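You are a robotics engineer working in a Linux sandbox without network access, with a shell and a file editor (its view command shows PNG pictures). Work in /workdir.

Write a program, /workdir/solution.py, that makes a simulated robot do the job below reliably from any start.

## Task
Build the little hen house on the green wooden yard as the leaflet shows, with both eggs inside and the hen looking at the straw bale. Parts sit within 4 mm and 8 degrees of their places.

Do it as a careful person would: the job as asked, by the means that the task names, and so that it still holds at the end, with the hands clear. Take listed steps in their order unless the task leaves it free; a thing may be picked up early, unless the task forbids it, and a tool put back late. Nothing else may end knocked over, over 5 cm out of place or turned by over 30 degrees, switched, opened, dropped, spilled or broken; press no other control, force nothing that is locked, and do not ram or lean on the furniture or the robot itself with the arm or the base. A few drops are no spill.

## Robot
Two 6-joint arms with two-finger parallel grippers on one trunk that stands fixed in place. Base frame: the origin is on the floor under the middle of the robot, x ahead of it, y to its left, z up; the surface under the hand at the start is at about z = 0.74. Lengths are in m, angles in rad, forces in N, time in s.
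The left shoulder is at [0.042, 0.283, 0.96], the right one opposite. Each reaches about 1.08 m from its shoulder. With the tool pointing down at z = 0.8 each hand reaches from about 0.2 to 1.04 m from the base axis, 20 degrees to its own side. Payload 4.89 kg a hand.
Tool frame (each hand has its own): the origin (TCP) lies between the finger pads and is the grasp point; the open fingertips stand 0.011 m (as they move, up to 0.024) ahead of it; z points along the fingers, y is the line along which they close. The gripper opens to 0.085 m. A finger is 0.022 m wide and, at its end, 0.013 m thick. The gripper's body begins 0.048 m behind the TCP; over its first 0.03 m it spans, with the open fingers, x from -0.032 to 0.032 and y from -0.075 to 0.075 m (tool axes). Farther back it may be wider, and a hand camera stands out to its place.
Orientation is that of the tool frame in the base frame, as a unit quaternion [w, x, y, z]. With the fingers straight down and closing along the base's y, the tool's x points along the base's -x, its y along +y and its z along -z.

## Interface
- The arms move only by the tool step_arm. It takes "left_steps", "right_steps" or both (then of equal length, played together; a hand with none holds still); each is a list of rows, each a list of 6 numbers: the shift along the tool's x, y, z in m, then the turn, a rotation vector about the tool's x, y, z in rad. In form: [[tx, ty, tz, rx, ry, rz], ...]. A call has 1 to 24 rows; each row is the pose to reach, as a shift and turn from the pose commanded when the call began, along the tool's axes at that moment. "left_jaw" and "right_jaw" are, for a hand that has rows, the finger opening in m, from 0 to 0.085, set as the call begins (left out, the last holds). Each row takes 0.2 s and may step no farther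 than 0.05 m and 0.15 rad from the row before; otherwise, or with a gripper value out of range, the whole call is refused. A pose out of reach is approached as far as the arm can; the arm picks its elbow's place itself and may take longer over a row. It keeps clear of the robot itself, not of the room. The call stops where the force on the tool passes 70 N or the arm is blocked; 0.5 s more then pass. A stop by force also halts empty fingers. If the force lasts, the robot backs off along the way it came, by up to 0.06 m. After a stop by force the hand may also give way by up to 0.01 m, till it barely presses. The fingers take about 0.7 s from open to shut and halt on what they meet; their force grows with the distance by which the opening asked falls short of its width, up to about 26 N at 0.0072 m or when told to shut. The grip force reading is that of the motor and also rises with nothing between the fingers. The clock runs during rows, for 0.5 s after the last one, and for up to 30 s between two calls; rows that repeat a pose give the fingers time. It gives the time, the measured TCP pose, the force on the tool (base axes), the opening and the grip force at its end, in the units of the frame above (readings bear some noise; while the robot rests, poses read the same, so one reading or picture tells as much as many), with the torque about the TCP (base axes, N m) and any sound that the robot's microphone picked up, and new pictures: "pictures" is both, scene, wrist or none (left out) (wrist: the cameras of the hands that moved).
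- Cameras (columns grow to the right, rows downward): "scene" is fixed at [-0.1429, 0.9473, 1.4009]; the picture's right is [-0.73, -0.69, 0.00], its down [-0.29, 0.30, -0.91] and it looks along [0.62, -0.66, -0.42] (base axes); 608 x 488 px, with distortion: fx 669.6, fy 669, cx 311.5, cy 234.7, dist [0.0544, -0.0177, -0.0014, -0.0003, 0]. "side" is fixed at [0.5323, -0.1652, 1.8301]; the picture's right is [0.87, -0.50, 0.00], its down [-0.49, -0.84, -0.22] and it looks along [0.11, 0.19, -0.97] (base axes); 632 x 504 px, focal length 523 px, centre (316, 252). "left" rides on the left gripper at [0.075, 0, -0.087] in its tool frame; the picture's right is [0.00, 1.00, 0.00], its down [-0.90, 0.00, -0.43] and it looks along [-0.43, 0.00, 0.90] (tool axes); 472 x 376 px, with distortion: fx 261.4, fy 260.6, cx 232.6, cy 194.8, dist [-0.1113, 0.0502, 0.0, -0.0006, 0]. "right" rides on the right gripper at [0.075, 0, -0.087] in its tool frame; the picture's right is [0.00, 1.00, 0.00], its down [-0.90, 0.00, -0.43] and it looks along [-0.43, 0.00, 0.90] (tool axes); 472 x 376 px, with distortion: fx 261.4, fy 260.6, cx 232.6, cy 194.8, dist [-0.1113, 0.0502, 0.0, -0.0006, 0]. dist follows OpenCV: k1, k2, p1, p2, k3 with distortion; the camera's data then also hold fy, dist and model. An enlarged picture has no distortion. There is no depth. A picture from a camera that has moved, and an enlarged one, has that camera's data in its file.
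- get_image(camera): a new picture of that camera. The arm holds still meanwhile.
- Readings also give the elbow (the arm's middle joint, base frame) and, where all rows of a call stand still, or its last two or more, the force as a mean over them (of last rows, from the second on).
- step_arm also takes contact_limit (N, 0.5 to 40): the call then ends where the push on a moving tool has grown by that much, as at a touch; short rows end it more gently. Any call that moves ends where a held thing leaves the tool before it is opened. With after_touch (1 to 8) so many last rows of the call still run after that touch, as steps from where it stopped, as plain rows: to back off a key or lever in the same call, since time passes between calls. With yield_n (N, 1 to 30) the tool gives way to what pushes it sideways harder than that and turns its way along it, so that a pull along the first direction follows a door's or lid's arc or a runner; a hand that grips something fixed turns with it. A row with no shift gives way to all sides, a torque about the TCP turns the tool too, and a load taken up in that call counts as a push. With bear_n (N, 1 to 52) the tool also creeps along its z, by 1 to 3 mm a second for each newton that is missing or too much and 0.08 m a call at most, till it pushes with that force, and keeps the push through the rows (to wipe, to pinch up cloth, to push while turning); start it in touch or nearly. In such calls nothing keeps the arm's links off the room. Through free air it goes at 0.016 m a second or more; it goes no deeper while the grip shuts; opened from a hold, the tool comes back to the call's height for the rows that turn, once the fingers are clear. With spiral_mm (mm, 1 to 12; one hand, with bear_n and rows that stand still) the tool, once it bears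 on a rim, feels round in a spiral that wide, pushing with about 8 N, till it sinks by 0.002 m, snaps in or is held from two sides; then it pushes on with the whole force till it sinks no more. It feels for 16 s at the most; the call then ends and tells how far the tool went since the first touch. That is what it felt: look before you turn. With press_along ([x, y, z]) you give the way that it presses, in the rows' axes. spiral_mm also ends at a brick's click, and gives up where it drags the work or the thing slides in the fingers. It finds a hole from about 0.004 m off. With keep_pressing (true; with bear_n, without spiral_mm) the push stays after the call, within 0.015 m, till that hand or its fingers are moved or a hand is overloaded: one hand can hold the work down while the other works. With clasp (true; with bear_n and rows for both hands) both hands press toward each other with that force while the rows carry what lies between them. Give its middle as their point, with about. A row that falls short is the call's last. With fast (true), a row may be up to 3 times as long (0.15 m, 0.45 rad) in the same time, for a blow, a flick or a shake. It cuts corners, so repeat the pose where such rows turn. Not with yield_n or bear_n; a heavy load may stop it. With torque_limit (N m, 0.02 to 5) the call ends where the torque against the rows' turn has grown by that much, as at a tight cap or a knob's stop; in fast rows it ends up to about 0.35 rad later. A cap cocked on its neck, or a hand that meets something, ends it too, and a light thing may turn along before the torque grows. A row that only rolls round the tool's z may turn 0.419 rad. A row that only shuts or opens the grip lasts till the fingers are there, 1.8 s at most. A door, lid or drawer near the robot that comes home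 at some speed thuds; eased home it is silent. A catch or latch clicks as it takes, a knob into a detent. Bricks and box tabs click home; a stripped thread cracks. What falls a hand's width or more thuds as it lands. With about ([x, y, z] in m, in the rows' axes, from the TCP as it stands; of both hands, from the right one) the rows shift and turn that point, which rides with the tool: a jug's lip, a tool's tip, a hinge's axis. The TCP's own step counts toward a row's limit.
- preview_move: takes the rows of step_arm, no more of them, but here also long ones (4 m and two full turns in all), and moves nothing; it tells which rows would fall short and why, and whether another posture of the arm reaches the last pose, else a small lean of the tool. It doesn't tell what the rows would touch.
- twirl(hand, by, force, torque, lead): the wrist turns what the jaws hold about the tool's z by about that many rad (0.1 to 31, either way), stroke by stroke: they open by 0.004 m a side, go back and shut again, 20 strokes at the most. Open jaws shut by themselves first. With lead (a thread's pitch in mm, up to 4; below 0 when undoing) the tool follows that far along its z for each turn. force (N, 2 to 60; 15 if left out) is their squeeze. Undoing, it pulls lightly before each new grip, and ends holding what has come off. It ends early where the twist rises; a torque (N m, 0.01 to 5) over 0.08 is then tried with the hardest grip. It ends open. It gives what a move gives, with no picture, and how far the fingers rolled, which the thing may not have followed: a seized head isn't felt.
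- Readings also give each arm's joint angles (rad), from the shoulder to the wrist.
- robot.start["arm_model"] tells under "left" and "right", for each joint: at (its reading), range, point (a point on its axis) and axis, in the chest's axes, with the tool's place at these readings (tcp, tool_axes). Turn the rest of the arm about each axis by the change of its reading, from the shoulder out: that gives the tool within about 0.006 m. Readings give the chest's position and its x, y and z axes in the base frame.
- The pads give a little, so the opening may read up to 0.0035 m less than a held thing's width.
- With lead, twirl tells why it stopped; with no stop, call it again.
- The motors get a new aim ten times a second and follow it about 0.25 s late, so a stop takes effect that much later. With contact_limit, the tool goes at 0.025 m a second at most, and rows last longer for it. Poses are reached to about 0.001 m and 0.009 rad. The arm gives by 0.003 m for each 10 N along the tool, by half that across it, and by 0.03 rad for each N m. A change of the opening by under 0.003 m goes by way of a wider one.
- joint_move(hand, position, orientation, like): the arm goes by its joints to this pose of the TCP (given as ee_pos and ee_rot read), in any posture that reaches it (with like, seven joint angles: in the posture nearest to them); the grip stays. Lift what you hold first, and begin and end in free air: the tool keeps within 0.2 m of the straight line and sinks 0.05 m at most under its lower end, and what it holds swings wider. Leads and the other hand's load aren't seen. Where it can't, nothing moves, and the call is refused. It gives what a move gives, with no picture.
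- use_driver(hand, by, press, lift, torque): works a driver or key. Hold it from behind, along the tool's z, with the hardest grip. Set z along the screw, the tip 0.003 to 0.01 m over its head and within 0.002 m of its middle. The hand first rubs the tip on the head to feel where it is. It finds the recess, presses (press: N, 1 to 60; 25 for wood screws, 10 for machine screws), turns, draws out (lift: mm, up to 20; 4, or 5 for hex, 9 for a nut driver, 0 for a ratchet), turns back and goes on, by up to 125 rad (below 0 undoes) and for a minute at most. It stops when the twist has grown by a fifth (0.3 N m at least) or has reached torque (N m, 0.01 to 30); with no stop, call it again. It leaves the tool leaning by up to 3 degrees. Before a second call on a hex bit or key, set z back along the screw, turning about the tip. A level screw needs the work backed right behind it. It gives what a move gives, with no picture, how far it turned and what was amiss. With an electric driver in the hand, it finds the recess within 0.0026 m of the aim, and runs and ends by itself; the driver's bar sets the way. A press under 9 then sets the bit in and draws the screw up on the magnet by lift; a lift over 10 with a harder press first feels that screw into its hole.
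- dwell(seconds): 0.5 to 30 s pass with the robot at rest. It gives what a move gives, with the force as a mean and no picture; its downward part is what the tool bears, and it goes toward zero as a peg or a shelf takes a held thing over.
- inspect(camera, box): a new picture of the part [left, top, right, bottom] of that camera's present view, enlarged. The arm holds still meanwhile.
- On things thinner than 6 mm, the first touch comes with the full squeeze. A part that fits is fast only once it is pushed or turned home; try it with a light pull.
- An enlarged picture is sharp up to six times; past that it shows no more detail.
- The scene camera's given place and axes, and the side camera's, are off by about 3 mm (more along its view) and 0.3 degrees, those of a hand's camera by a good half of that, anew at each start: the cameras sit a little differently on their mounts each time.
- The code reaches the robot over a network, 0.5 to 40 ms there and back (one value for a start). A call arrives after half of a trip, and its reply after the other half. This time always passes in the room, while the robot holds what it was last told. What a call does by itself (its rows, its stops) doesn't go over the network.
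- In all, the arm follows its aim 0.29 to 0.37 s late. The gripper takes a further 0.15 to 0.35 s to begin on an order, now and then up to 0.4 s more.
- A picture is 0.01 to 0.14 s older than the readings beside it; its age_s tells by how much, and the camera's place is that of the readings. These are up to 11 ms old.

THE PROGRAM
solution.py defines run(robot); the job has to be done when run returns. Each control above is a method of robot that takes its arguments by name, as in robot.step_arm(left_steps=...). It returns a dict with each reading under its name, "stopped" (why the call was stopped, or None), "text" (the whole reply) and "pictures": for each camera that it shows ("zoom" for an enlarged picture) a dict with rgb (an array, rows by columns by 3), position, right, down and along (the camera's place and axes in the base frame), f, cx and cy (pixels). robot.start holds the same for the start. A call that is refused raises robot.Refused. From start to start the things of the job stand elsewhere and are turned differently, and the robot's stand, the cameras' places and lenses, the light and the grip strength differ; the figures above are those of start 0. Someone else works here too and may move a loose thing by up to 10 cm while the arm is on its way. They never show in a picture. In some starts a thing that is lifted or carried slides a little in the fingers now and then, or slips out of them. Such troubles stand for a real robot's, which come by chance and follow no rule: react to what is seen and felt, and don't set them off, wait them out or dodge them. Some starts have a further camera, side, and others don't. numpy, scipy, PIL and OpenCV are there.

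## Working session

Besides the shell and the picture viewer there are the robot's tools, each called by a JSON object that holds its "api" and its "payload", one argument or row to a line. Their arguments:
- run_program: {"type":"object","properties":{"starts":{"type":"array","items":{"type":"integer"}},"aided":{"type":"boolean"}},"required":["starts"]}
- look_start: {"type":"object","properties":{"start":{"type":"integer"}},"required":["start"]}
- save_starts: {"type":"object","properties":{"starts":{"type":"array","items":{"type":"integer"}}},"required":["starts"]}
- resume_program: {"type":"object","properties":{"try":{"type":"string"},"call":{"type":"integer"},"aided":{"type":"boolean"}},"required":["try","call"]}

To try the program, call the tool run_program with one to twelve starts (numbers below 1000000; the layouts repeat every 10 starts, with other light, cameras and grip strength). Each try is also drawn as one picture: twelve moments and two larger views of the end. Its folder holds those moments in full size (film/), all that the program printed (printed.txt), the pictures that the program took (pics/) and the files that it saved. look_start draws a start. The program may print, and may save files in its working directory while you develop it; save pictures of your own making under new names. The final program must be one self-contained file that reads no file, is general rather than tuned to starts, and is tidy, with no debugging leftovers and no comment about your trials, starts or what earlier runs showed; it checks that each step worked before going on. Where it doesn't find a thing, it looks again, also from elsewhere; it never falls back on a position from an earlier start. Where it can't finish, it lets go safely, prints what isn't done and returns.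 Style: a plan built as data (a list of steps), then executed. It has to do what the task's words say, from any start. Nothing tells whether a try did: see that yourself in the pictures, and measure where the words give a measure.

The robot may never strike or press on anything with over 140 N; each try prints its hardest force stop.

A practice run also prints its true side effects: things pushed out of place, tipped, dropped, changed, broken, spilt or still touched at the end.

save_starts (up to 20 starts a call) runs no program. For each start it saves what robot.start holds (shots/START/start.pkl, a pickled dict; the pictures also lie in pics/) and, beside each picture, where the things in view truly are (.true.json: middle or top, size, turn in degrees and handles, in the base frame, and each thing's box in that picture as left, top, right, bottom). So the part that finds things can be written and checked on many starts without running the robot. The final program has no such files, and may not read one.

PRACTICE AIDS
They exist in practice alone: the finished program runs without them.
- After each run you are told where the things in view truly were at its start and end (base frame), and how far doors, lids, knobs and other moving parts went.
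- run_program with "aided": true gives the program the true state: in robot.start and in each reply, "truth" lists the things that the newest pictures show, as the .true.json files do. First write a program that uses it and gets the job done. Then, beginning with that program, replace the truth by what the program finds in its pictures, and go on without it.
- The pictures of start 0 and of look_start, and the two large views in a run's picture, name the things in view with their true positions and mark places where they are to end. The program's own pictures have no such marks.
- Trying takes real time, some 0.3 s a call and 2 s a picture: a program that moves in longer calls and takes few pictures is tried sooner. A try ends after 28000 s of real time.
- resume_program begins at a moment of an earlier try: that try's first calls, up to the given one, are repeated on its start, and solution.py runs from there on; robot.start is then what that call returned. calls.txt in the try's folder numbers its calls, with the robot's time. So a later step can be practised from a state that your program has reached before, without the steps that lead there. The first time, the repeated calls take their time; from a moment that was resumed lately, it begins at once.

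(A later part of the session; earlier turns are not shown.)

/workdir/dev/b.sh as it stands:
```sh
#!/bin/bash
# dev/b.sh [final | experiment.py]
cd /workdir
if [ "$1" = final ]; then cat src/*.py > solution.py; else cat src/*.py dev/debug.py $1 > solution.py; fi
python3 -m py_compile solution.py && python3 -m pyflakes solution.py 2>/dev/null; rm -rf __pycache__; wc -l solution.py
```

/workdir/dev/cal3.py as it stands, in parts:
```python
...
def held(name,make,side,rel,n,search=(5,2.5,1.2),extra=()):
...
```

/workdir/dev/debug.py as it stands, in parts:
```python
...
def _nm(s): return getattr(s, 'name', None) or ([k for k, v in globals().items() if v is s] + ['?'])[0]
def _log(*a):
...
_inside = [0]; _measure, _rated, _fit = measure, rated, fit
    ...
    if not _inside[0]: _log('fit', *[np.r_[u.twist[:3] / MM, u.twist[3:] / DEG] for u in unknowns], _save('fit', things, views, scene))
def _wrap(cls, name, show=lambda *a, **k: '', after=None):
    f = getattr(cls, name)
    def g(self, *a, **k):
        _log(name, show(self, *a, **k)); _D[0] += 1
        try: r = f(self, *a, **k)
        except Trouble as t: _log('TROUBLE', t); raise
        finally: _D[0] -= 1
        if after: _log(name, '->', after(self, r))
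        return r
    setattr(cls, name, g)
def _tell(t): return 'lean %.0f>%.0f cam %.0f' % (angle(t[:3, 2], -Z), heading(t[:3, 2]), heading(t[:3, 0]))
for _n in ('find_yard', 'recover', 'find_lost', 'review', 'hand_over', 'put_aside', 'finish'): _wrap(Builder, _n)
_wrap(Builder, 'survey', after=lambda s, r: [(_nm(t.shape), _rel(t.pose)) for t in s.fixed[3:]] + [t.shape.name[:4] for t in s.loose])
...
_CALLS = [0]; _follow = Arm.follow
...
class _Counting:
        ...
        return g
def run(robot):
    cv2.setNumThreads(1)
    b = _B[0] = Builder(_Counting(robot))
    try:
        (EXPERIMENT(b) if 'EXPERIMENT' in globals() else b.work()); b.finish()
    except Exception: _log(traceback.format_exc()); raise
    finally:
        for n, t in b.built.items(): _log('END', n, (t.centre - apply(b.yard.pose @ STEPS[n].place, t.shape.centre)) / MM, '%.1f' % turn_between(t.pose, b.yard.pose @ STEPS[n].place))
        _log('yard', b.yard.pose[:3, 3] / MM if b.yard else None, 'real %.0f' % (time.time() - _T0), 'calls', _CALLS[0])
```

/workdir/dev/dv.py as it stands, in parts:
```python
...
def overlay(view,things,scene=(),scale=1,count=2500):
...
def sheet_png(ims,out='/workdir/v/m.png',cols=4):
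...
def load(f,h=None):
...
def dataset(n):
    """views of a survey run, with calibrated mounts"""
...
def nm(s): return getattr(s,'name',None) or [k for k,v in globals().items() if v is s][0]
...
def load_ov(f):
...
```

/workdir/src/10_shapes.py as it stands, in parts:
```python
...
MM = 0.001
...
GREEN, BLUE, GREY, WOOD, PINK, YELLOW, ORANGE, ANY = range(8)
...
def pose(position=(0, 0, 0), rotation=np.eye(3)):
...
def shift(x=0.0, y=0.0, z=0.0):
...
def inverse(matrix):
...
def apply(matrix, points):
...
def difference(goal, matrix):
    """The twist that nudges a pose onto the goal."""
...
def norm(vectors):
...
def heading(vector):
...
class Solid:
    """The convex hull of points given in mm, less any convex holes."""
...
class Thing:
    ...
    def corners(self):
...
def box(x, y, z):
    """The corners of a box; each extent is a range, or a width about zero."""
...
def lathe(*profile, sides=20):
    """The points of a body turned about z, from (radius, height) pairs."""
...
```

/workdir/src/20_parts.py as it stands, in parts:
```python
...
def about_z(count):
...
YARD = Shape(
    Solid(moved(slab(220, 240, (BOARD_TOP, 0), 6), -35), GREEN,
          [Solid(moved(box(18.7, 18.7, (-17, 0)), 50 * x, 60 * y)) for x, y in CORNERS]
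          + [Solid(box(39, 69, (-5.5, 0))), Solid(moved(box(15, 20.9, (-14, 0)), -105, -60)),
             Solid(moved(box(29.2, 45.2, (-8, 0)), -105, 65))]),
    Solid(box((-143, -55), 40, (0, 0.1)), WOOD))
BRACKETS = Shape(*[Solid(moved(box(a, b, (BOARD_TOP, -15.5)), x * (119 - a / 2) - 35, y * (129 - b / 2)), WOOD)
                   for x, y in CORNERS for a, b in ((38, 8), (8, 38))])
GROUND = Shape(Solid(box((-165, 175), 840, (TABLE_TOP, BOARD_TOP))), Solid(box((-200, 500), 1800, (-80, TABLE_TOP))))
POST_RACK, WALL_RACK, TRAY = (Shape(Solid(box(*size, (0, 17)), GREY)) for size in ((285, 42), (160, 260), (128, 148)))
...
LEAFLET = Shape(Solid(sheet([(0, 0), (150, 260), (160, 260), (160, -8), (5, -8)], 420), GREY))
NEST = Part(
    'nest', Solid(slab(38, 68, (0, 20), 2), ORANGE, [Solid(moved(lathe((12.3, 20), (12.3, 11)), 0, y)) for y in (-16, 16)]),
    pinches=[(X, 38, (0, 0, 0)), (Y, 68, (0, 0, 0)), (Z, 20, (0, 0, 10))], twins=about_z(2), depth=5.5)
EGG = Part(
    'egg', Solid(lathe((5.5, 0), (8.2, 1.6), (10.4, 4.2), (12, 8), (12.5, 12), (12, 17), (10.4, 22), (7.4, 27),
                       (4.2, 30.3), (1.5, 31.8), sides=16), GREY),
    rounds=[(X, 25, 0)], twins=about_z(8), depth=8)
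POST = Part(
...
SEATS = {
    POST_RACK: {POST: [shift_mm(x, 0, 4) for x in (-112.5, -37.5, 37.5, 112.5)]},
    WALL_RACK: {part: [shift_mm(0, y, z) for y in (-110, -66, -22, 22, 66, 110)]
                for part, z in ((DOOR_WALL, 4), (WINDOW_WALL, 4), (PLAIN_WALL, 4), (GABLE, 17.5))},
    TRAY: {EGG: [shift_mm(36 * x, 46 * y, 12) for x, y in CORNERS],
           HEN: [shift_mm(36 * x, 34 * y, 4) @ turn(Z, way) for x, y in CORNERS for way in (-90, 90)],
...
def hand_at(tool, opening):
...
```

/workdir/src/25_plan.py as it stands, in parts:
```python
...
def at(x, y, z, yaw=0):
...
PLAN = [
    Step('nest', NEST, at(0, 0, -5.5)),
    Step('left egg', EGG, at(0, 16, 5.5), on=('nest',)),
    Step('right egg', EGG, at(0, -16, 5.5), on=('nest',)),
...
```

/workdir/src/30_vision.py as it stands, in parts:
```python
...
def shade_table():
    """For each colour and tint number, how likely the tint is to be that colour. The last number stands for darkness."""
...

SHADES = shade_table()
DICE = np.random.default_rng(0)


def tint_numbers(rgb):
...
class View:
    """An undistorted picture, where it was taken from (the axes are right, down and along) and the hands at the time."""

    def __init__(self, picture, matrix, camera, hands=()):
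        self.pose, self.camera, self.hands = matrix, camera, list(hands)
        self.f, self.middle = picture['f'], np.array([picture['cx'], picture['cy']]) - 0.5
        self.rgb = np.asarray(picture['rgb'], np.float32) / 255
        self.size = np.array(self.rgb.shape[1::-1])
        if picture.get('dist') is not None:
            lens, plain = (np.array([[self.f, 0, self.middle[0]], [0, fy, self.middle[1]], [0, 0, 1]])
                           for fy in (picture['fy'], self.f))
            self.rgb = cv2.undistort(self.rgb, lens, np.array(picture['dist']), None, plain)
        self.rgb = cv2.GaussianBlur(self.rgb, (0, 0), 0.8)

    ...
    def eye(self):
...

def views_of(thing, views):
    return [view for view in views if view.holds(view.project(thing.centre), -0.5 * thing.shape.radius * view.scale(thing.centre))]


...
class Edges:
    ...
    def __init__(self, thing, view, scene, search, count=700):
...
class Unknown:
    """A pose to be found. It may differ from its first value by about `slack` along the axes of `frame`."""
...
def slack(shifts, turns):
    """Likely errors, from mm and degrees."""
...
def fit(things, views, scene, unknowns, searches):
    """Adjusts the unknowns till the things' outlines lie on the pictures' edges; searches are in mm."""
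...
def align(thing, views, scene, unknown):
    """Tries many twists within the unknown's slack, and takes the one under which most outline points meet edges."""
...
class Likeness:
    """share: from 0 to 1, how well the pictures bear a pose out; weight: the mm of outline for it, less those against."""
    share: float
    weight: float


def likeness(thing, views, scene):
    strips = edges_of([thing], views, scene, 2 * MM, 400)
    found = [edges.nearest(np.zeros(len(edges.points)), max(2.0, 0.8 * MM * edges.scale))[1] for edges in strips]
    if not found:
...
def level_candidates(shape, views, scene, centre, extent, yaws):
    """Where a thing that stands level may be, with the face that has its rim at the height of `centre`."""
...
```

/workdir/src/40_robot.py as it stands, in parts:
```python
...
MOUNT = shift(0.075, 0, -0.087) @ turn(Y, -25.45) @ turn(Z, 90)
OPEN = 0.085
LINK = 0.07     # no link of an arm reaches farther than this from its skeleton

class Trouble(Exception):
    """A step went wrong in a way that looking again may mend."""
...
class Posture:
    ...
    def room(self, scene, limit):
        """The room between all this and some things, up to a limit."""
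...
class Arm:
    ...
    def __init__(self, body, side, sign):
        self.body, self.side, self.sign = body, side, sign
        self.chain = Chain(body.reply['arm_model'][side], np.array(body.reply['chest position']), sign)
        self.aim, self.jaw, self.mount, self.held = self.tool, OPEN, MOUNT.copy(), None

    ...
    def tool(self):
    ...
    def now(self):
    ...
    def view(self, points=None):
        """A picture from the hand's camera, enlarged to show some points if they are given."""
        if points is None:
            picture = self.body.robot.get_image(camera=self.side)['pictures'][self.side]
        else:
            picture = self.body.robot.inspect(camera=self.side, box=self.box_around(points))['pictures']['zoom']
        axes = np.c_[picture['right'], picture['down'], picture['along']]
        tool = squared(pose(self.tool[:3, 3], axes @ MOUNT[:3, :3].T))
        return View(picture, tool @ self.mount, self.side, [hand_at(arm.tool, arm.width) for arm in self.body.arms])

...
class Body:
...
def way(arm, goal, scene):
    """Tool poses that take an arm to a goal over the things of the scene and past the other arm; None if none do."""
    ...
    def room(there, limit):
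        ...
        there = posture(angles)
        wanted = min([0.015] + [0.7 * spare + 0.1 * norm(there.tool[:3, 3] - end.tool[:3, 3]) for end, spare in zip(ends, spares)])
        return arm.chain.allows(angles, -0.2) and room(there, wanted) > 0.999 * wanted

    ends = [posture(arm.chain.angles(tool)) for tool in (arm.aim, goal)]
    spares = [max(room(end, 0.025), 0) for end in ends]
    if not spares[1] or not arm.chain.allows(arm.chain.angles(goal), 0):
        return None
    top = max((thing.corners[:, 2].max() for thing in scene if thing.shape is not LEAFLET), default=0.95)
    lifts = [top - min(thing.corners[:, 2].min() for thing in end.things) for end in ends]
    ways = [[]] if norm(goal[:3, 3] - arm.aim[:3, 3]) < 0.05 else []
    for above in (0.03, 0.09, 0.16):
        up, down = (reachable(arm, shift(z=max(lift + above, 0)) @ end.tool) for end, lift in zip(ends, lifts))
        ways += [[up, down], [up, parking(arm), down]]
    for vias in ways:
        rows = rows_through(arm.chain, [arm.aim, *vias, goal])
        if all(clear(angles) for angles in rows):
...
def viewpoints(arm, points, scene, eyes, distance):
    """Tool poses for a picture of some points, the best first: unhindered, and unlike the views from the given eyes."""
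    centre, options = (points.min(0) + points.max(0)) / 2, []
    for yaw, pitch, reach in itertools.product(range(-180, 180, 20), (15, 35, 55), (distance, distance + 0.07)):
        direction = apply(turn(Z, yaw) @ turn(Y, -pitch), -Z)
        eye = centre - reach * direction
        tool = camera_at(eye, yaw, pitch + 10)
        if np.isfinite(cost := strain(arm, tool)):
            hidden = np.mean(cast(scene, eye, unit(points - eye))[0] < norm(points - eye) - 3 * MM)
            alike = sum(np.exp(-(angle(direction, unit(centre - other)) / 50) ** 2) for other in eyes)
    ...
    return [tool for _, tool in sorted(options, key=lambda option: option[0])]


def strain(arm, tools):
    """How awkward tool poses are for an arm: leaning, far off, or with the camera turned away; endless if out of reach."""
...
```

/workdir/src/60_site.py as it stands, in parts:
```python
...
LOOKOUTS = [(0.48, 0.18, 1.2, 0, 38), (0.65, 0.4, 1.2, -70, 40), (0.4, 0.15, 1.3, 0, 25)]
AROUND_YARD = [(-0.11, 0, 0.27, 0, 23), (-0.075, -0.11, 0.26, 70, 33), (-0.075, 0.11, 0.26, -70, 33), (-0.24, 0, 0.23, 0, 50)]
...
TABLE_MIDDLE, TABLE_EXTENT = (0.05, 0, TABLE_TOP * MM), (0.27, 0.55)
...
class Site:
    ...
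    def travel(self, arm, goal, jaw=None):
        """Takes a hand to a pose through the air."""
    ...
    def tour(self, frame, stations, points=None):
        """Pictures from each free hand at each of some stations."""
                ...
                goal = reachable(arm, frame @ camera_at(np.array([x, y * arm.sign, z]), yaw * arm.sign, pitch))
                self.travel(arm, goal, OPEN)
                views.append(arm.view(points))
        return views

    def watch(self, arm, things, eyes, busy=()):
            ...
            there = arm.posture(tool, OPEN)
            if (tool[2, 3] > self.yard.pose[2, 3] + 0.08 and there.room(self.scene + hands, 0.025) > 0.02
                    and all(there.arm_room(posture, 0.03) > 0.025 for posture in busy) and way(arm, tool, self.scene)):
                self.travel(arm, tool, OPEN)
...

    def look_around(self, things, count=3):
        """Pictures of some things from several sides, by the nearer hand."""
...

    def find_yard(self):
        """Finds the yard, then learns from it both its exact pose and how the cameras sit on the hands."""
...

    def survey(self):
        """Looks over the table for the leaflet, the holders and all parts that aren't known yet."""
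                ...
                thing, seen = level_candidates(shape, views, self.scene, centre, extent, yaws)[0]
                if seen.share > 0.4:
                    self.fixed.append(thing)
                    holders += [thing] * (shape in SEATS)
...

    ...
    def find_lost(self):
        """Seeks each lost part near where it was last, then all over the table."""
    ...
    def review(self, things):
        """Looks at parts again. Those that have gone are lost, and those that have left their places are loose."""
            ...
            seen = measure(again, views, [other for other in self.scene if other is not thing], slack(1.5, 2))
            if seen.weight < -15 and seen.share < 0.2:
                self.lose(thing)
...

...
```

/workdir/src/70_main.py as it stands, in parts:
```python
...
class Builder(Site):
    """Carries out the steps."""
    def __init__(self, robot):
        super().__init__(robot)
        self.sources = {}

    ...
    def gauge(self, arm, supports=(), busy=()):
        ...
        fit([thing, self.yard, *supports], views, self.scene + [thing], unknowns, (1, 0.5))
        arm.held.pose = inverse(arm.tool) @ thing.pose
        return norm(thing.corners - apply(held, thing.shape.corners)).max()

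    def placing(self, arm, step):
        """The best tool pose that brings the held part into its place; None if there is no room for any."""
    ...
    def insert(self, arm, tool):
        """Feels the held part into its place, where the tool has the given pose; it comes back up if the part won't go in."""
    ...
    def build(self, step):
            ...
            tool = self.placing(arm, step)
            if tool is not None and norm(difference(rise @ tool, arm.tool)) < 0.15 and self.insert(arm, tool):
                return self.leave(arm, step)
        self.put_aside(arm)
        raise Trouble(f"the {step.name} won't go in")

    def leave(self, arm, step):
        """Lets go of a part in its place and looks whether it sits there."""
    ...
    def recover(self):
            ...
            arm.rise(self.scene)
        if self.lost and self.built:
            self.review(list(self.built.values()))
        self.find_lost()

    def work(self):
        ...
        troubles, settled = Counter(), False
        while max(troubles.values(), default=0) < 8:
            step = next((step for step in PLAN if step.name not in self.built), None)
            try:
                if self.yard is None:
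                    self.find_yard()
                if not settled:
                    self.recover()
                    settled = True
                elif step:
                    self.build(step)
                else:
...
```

View /workdir/v/m.png

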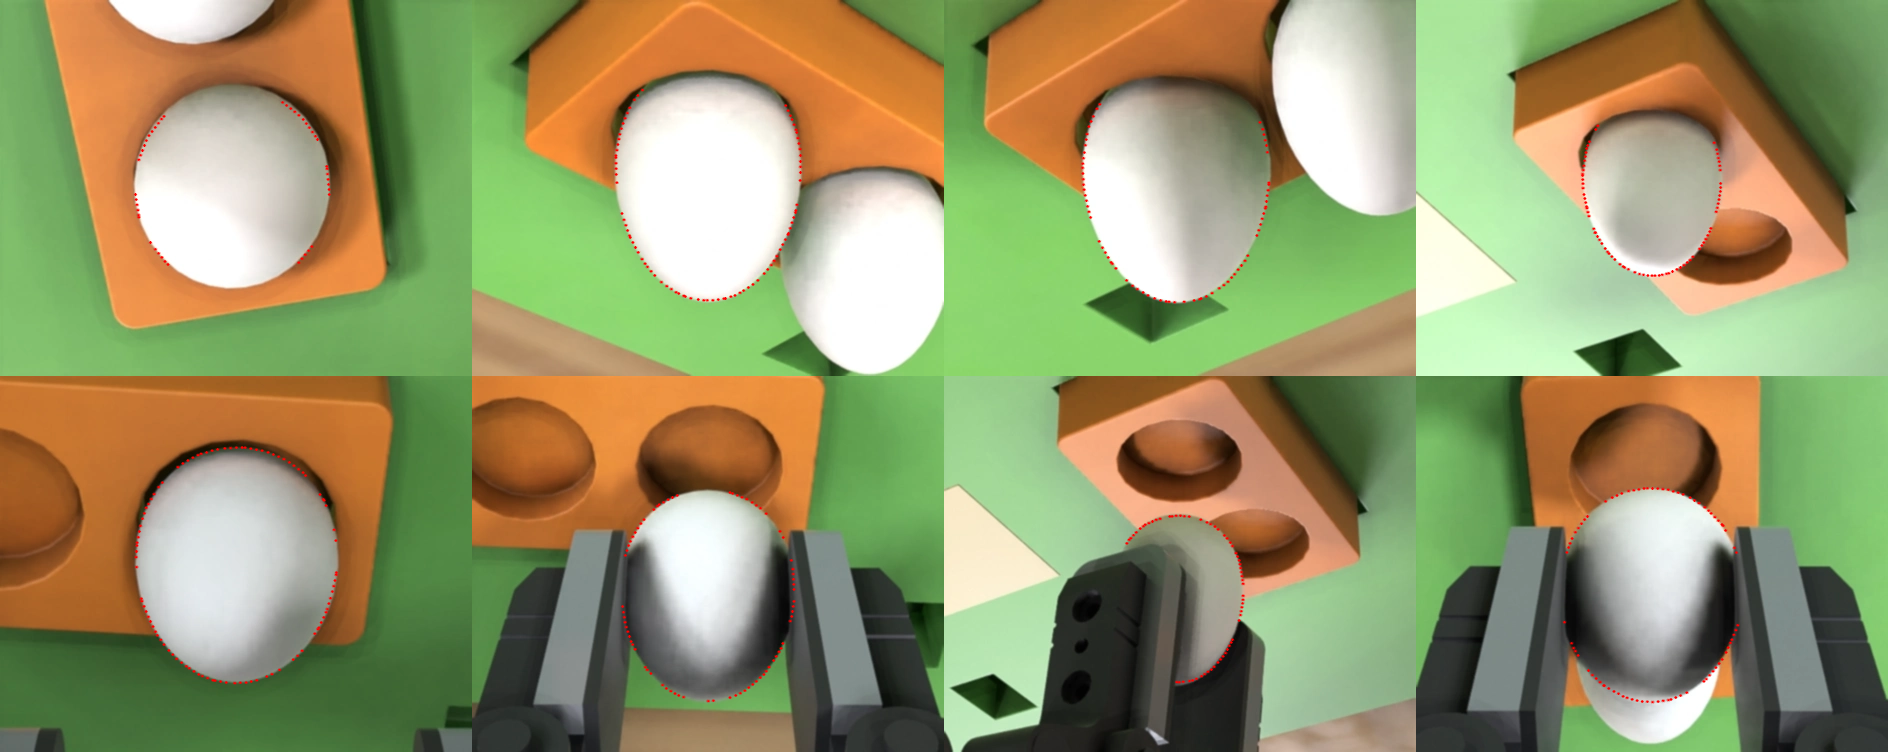

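```bash
cd /workdir; python3 - <<'E'
import re
def sub(f,a,b,n=1):
    s=open(f).read(); assert s.count(a)>=1,(f,a); open(f,'w').write(s.replace(a,b) if n==0 else s.replace(a,b,n))
import numpy as np
ts=-np.cos(np.linspace(0.2,np.pi-0.2,11)); r=(1-ts**2)**.4*(1-.14*ts); r=r/r.max()*12.6
print([(round(float(a),1),round(float(b),1)) for a,b in zip(r,(ts/ts.max()+1)*16)])
P='src/20_parts.py'
sub(P,'''    'egg', Solid(lathe((5.5, 0), (8.2, 1.6), (10.4, 4.2), (12, 8), (12.5, 12), (12, 17), (10.4, 22), (7.4, 27),
                       (4.2, 30.3), (1.5, 31.8), sides=16), GREY),''','''    'egg', Solid(lathe((3.9, 0), (7.5, 1.5), (10.3, 4), (12, 7.5), (12.6, 11.6), (12.5, 16), (11.6, 20.4), (10.1, 24.5), (8.2, 28),
                       (5.9, 30.5), (2.9, 32), sides=18), GREY),''')
sub(P,'Solid(box(39, 69, (-5.5, 0)))','Solid(box(39, 69, (-6, 0)))')
sub(P,'(12.3, 20), (12.3, 11))','(12.3, 20), (12.3, 12))')
sub(P,'twins=about_z(2), depth=5.5)','twins=about_z(2), depth=6)')
sub(P,'rounds=[(X, 25, 0)], twins=about_z(8), depth=8)','rounds=[(X, 25, 0)], twins=about_z(6), depth=8)')
L='src/25_plan.py'
sub(L,'at(0, 0, -5.5)','at(0, 0, -6)'); sub(L,'16, 5.5)','16, 6)',0)
V='src/30_vision.py'
sub(V,'''SHADES = shade_table()
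''','''SHADES = shade_table()
YARD_PAINT = np.array([0.675, 1.0, 0.54])
''')
sub(V,'''    def __init__(self, picture, matrix, camera, hands=()):''','''    def __init__(self, picture, matrix, camera, hands=(), gains=1.0):''')
sub(V,'''np.asarray(picture['rgb'], np.float32) / 255''','''np.asarray(picture['rgb'] * (gains / 255), np.float32)''')
sub(V,'''def views_of(''','''def white_balance(views):
    """The gains for red, green and blue under which the yard's paint shows its true colour in some views of it."""
    paint = np.vstack([view.rgb[SHADES[GREEN, tint_numbers(view.rgb)] > 0.9] for view in views])
    return YARD_PAINT / np.median(paint / paint[:, 1:2], axis=0)


def views_of(''')
sub(V,'''    share: float
    weight: float
''','''    share: float
    weight: float

    @property
    def refutes(self):
        return self.share < 0.2 and self.weight < -15
''')
R='src/40_robot.py'
sub(R,'''self.aim, self.jaw, self.mount, self.held = self.tool, OPEN, MOUNT.copy(), None''','''self.aim, self.jaw, self.held, self.mount, self.gains = self.tool, OPEN, None, MOUNT, np.ones(3)''')
sub(R,'''        return View(picture, tool @ self.mount, self.side, [hand_at(arm.tool, arm.width) for arm in self.body.arms])''','''        return View(picture, tool @ self.mount, self.side, [hand_at(arm.tool, arm.width) for arm in self.body.arms], self.gains)''')
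sub(R,'''LINK = 0.07 ''','''SKYLINE = 0.87  # nothing that lies or stands loose on the table is higher than this
LINK = 0.07 ''')
sub(R,'''top = max((thing.corners[:, 2].max() for thing in scene if thing.shape is not LEAFLET), default=0.95)''','''top = max([SKYLINE] + [thing.corners[:, 2].max() for thing in scene if thing.shape is not LEAFLET])''')
sub(R,'''(15, 35, 55), (distance, distance + 0.07)):''','''(15, 35, 55), distance + np.array([0, 0.06, 0.12])):''')
sub(R,'''        if np.isfinite(cost := strain(arm, tool)):''','''        if np.isfinite(cost := strain(arm, tool)) and hand_at(tool, OPEN).corners[:, 2].min() > SKYLINE:''')
S='src/60_site.py'
sub(S,'''            if (tool[2, 3] > self.yard.pose[2, 3] + 0.08 and there.room(self.scene + hands, 0.025) > 0.02
                    and all(''','''            if (there.room(self.scene + hands, 0.025) > 0.02
                    and all(''')
s=open(S).read()
a=s.index('    def find_yard(self):'); b=s.index('    def survey(self):')
s=s[:a]+'''    def spot_yard(self, yaws):
        """The yard as seen from afar."""
        for station in LOOKOUTS:
            views = self.tour(np.eye(4), [station])
            yard, seen = level_candidates(YARD, views, [], np.array([0.7, 0, 0.775]), (0.35, 0.5), yaws)[0]
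            if seen.share > 0.25:
                return yard
        raise Trouble("the yard isn't to be seen")

    def find_yard(self):
        """Finds the yard, then learns from it its exact pose, how the cameras sit on the hands and their colour casts."""
        yard = self.spot_yard(np.arange(0, 360, 3))
        views = self.tour(yard.pose, AROUND_YARD, yard.corners)
        mounts = [Unknown(np.eye(4), slack(2, 0.3), views=[view for view in views if view.camera == arm.side]) for arm in self.arms]
        before = [mount.views[0].pose for mount in mounts]
        fit([yard], views, [], [Unknown(yard.pose, slack((20, 20, 8), (0.01, 0.01, 2)), [yard])] + mounts, (6, 4, 2, 1, 0.5))
        if likeness(yard, views, []).share < 0.5:
            raise Trouble("the yard isn't where it seemed to be")
        for arm, mount, first in zip(self.arms, mounts, before):
            arm.mount, arm.gains = arm.mount @ inverse(first) @ mount.views[0].pose, white_balance(mount.views)
        self.yard, self.fixed = yard, [yard, Thing(BRACKETS, yard.pose), Thing(GROUND, yard.pose)]

    def follow_yard(self):
        """Looks whether the yard has been moved; if so, all that stands on its board is taken to have moved with it."""
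        before, riders = self.yard.pose, [thing for thing in self.scene if thing.shape is not LEAFLET]
        for afar in (False, True):
            start = self.spot_yard(heading(before[:3, 0]) + np.arange(-60, 60, 3)).pose if afar else before
            for thing in riders:
                thing.pose = start @ inverse(before) @ thing.pose
            views, before = self.look_around([self.yard]), start
            unknown = Unknown(start, slack((3, 3, 0.3), (0.01, 0.01, 1.5)), riders)
            align(self.yard, views, self.scene, unknown)
            fit([self.yard], views, self.scene, [unknown], (1.5, 0.7))
            if likeness(self.yard, views, self.scene).share > 0.4:
                return
            before = self.yard.pose
        raise Trouble("the yard isn't to be seen")

'''+s[b:]
s=s.replace("if seen.weight < -15 and seen.share < 0.2:","if seen.refutes:")
open(S,'w').write(s)
E
grep -n "def follow_yard" -A18 src/60_site.py
```

```text
[(3.9, 0.0), (7.5, 1.5), (10.1, 4.0), (11.8, 7.5), (12.6, 11.6), (12.5, 16.0), (11.7, 20.4), (10.2, 24.5), (8.3, 28.0), (5.9, 30.5), (3.0, 32.0)]
98:    def follow_yard(self):
99-        """Looks whether the yard has been moved; if so, all that stands on its board is taken to have moved with it."""
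100-        before, riders = self.yard.pose, [thing for thing in self.scene if thing.shape is not LEAFLET]
101-        for afar in (False, True):
102-            start = self.spot_yard(heading(before[:3, 0]) + np.arange(-60, 60, 3)).pose if afar else before
103-            for thing in riders:
104-                thing.pose = start @ inverse(before) @ thing.pose
105-            views, before = self.look_around([self.yard]), start
106-            unknown = Unknown(start, slack((3, 3, 0.3), (0.01, 0.01, 1.5)), riders)
107-            align(self.yard, views, self.scene, unknown)
108-            fit([self.yard], views, self.scene, [unknown], (1.5, 0.7))
109-            if likeness(self.yard, views, self.scene).share > 0.4:
110-                return
111-            before = self.yard.pose
112-        raise Trouble("the yard isn't to be seen")
113-
114-    def survey(self):
115-        """Looks over the table for the leaflet, the holders and all parts that aren't known yet."""
116-        frame = self.yard.pose @ shift(*DICE.normal(size=3) * (0.015, 0.015, 0))
```

```bash
cd /workdir; cat > dev/ed.py <<'E'
def sub(f,a,b,n=1):
    f=F(f); s=open(f).read(); assert s.count(a)>=1,(f,a); assert n==0 or s.count(a)==1,('many',f,a); open(f,'w').write(s.replace(a,b))
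def F(f):
    import glob
    return f if '/' in f else glob.glob(f'/workdir/src/{f}*')[0]
def redef(f,name,new):
    """replace a def/class (any indent) by name"""
    import re
    f=F(f); L=open(f).read().split('\n')
    i=next(k for k,l in enumerate(L) if re.match(r'\s*(def|class) %s\b'%name,l)); ind=len(L[i])-len(L[i].lstrip())
    j=i+1
    while j<len(L) and (not L[j].strip() or len(L[j])-len(L[j].lstrip())>ind): j+=1
    while not L[j-1].strip(): j-=1
    L[i:j]=new.strip('\n').split('\n') if new.strip() else []
    open(f,'w').write('\n'.join(L))
E
python3 - <<'E'
exec(open('/workdir/dev/ed.py').read())
sub('20','(10.3, 4), (12, 7.5), (12.6, 11.6), (12.5, 16), (11.6, 20.4), (10.1, 24.5), (8.2, 28)','(10.1, 4), (11.8, 7.5), (12.6, 11.6), (12.5, 16), (11.7, 20.4), (10.2, 24.5), (8.3, 28)')
redef('60','follow_yard','''
    def follow_yard(self):
        """Looks whether the yard has been moved; if so, all that stands on its board is taken to have moved with it."""
        riders = [thing for thing in self.scene if thing.shape is not LEAFLET]
        for from_afar in (False, True):
            if from_afar:
                change = self.spot_yard(heading(self.yard.pose[:3, 0]) + np.arange(-60, 60, 3)).pose @ inverse(self.yard.pose)
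                for thing in riders:
                    thing.pose = shift(z=-change[2, 3]) @ change @ thing.pose
            views, unknown = self.look_around([self.yard]), Unknown(self.yard.pose, slack((3, 3, 0.3), (0.01, 0.01, 1.5)), riders)
            align(self.yard, views, self.scene, unknown)
            fit([self.yard], views, self.scene, [unknown], (1.5, 0.7))
            if likeness(self.yard, views, self.scene).share > 0.4:
                return
        raise Trouble("the yard isn't to be seen")
''')
sub('60','''                self.travel(arm, goal, OPEN)
                views.append(arm.view(points))''','''                if way(arm, goal, self.scene):
                    self.travel(arm, goal, OPEN)
                    views.append(arm.view(points))''')
sub('70','''        arm.held.pose = inverse(arm.tool) @ thing.pose
        return norm''','''        arm.held.pose = inverse(arm.tool) @ thing.pose
        if any(likeness(other, views, self.scene + [thing]).refutes for other in (self.yard, *supports)):
            raise Trouble(f'the place for the {thing.shape.name} has moved')
        return norm''')
sub('70','''            if tool is not None and norm(difference(rise @ tool, arm.tool)) < 0.15 and self.insert(arm, tool):
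                return self.leave(arm, step)
''','''            if tool is not None and norm(difference(rise @ tool, arm.tool)) < 0.15:
                if self.insert(arm, tool):
                    return self.leave(arm, step)
                self.misses[step] += 1
                if self.misses[step] % 3:
                    raise Trouble(f"the {step.name} didn't go in")
                break
''')
sub('70','self.sources = {}','self.sources, self.misses = {}, Counter()')
sub('70','''        if self.lost and self.built:
            self.review(list(self.built.values()))
        self.find_lost()''','''        if self.yard is None:
            self.find_yard()
        else:
            self.follow_yard()
        if self.built:
            self.review(list(self.built.values()))
        self.find_lost()''')
sub('70','''                if self.yard is None:
                    self.find_yard()
                if not settled''','''                if not settled''')
sub('70','default=0) < 8','default=0) < 12')
sub('dev/debug.py','''def _wrap(cls''','''_likeness = likeness
def likeness(thing, views, scene):
    r = _likeness(thing, views, scene)
    if not _inside[0]: _log('like', _nm(thing.shape), '%.2f %.0f' % (r.share, r.weight))
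    return r
def _wrap(cls''')
sub('dev/debug.py',"('find_yard', 'recover',","('find_yard', 'follow_yard', 'recover',")
E
cat > dev/t9.py <<'E'
exec(open('/workdir/dev/dv.py').read())
for n in(40,45):
    th,sc,vs=load_ov(f'/workdir/runs/012_start{n}/ov/002_fit.pkl')
    g={c:white_balance([v for v in vs if v.camera==c]) for c in('left','right')}; print(n,g)
    th,sc,vs=load_ov(f'/workdir/runs/012_start{n}/ov/004_r_POST_RACK.pkl')
    for v in vs: v.rgb=(v.rgb*g[v.camera]).astype(np.float32)
    H=sc[0].pose; middle=apply(H,TABLE_MIDDLE); sc=sc[:3]
    for shape,centre,extent,yaws in [(LEAFLET, apply(H, (0.27, 0, -0.026)), (0.15, 0.3), np.arange(-30, 30))]+[(h, middle + 0.025 * Z, TABLE_EXTENT, np.arange(-90, 90, 2)) for h in SEATS]:
        r=level_candidates(shape,vs,sc,centre,extent,yaws); print(nm(shape),[(round(l.weight),round(l.share,2)) for t,l in r],(apply(inverse(H),r[0][0].pose[:3,3])/MM).round(1))
        if shape is LEAFLET or shape is WALL_RACK: sheet_png([overlay(v,[r[0][0]],sc,count=300) for v in vs],out=f'/workdir/v/{nm(shape)}.png')
for n in range(30,40):
    H,vs,tr=dataset(n); print(n,[white_balance([v for v in vs.values() if v.camera==c and v.f<300]) for c in('left','right')])
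E
python3 dev/t9.py
```

```text
40 {'left': array([1.02, 1.  , 1.01]), 'right': array([1.05, 1.  , 1.  ])}
LEAFLET [(2364, np.float64(0.74)), (630, np.float64(0.44)), (551, np.float64(0.44)), (393, np.float64(0.4))] [253.8  90.5 -27.8]
POST_RACK [(2318, np.float64(0.74)), (1196, np.float64(0.71)), (18, np.float64(0.34)), (-15, np.float64(0.32))] [ -1.9 176.8 -25.5]
WALL_RACK [(172, np.float64(0.38)), (-429, np.float64(0.26)), (-795, np.float64(0.21)), (-881, np.float64(0.2))] [  82.  -280.3  -24.8]
TRAY [(845, np.float64(0.63)), (48, np.float64(0.36)), (44, np.float64(0.36)), (-489, np.float64(0.22))] [ -81.4 -336.1  -25.2]
45 {'left': array([0.91, 1.  , 1.1 ]), 'right': array([1.02, 1.  , 1.06])}
LEAFLET [(2401, np.float64(0.67)), (945, np.float64(0.49)), (824, np.float64(0.46)), (532, np.float64(0.43))] [ 242.5 -113.1  -28.2]
POST_RACK [(1760, np.float64(0.68)), (1143, np.float64(0.68)), (-57, np.float64(0.31)), (-94, np.float64(0.29))] [ -3.2 177.2 -26. ]
WALL_RACK [(285, np.float64(0.41)), (-418, np.float64(0.26)), (-760, np.float64(0.22)), (-783, np.float64(0.2))] [  83.4 -280.   -24.8]
TRAY [(851, np.float64(0.62)), (-36, np.float64(0.33)), (-76, np.float64(0.32)), (-549, np.float64(0.2))] [ -80.2 -335.8  -25.2]
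30 [array([1.01, 1.  , 0.95]), array([0.98, 1.  , 0.9 ])]
31 [array([0.97, 1.  , 0.98]), array([0.95, 1.  , 1.  ])]
32 [array([0.97, 1.  , 1.  ]), array([0.98, 1.  , 0.98])]
33 [array([1.01, 1.  , 0.96]), array([1.01, 1.  , 0.95])]
34 [array([0.97, 1.  , 0.99]), array([0.98, 1.  , 0.96])]
35 [array([1.01, 1.  , 0.99]), array([0.96, 1.  , 1.  ])]
36 [array([0.97, 1.  , 0.93]), array([0.99, 1.  , 0.96])]
37 [array([0.97, 1.  , 0.97]), array([0.97, 1.  , 1.  ])]
38 [array([0.95, 1.  , 0.98]), array([0.96, 1.  , 1.  ])]
39 [array([1.03, 1.  , 0.97]), array([0.99, 1.  , 0.97])]
```

```bash
cd /workdir; python3 - <<'E'
exec(open('/workdir/dev/ed.py').read())
sub('60','if seen.share > 0.4:\n                    self.fixed','if seen.share > 0.32:\n                    self.fixed')
sub('dev/debug.py','''def run(robot):
    cv2.setNumThreads(1)
    b = _B[0] = Builder(_Counting(robot))
''','''_key = lambda t: (next(k for k, v in globals().items() if v is t.shape and k.isupper()), t.pose)
_build = Builder.build
def _b(self, step):
    pickle.dump(dict(fixed=[_key(t) for t in self.fixed], loose=[_key(t) for t in self.loose], built={n: _key(t) for n, t in self.built.items()}, clock=self.arms[0].body.reply['clock'],
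        arms=[(a.aim, a.jaw, a.mount, a.gains, _key(a.held) if a.held else None, self.sources.get(a)) for a in self.arms]), open('state_%04d.pkl' % _CALLS[0], 'wb'))
    return _build(self, step)
Builder.build = _b
def _restore(robot, folder):
    import glob
    first = pickle.load(open(folder + '/start.pkl', 'rb')); now = robot.start
    f = min(glob.glob(folder + '/state_*.pkl'), key=lambda f: abs(pickle.load(open(f, 'rb'))['clock'] - now['clock'])); s = pickle.load(open(f, 'rb'))
    c = _Counting(robot); c.start = first; b = Builder(c); mk = lambda k: Thing(globals()[k[0]], k[1])
    if 'left_ee_pos' not in now: now = robot.dwell(seconds=0.5); _CALLS[0] += 1
    b.arms[0].body.reply = now; _CALLS[0] += int(f[-8:-4]); pickle.dump(first, open('start.pkl', 'wb'))
    b.fixed, b.loose, b.built = [mk(k) for k in s['fixed']], [mk(k) for k in s['loose']], {n: mk(k) for n, k in s['built'].items()}; b.yard = b.fixed[0]
    for a, (aim, jaw, mount, gains, held, src) in zip(b.arms, s['arms']): a.aim, a.jaw, a.mount, a.gains, a.held, b.sources[a] = aim, jaw, mount, gains, mk(held) if held else None, src
    return b
def run(robot):
    cv2.setNumThreads(1)
    if 'RESUME' in globals(): b = _B[0] = _restore(robot, RESUME); b.recover = lambda: delattr(b, 'recover')
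    else: pickle.dump(dict(robot.start), open('start.pkl', 'wb')); b = _B[0] = Builder(_Counting(robot))
''')
E
dev/b.sh; python3 -c "
import ast,sys
exec(open('/workdir/dev/dv.py').read()); print('ok')"; df -h /workdir | tail -1; free -m | head -2
```

```text
1963 solution.py
ok
/dev/vda        252G  1.9G   80G   3% /
               total        used        free      shared  buff/cache   available
Mem:            3987         324        3429          13         451        3662
```

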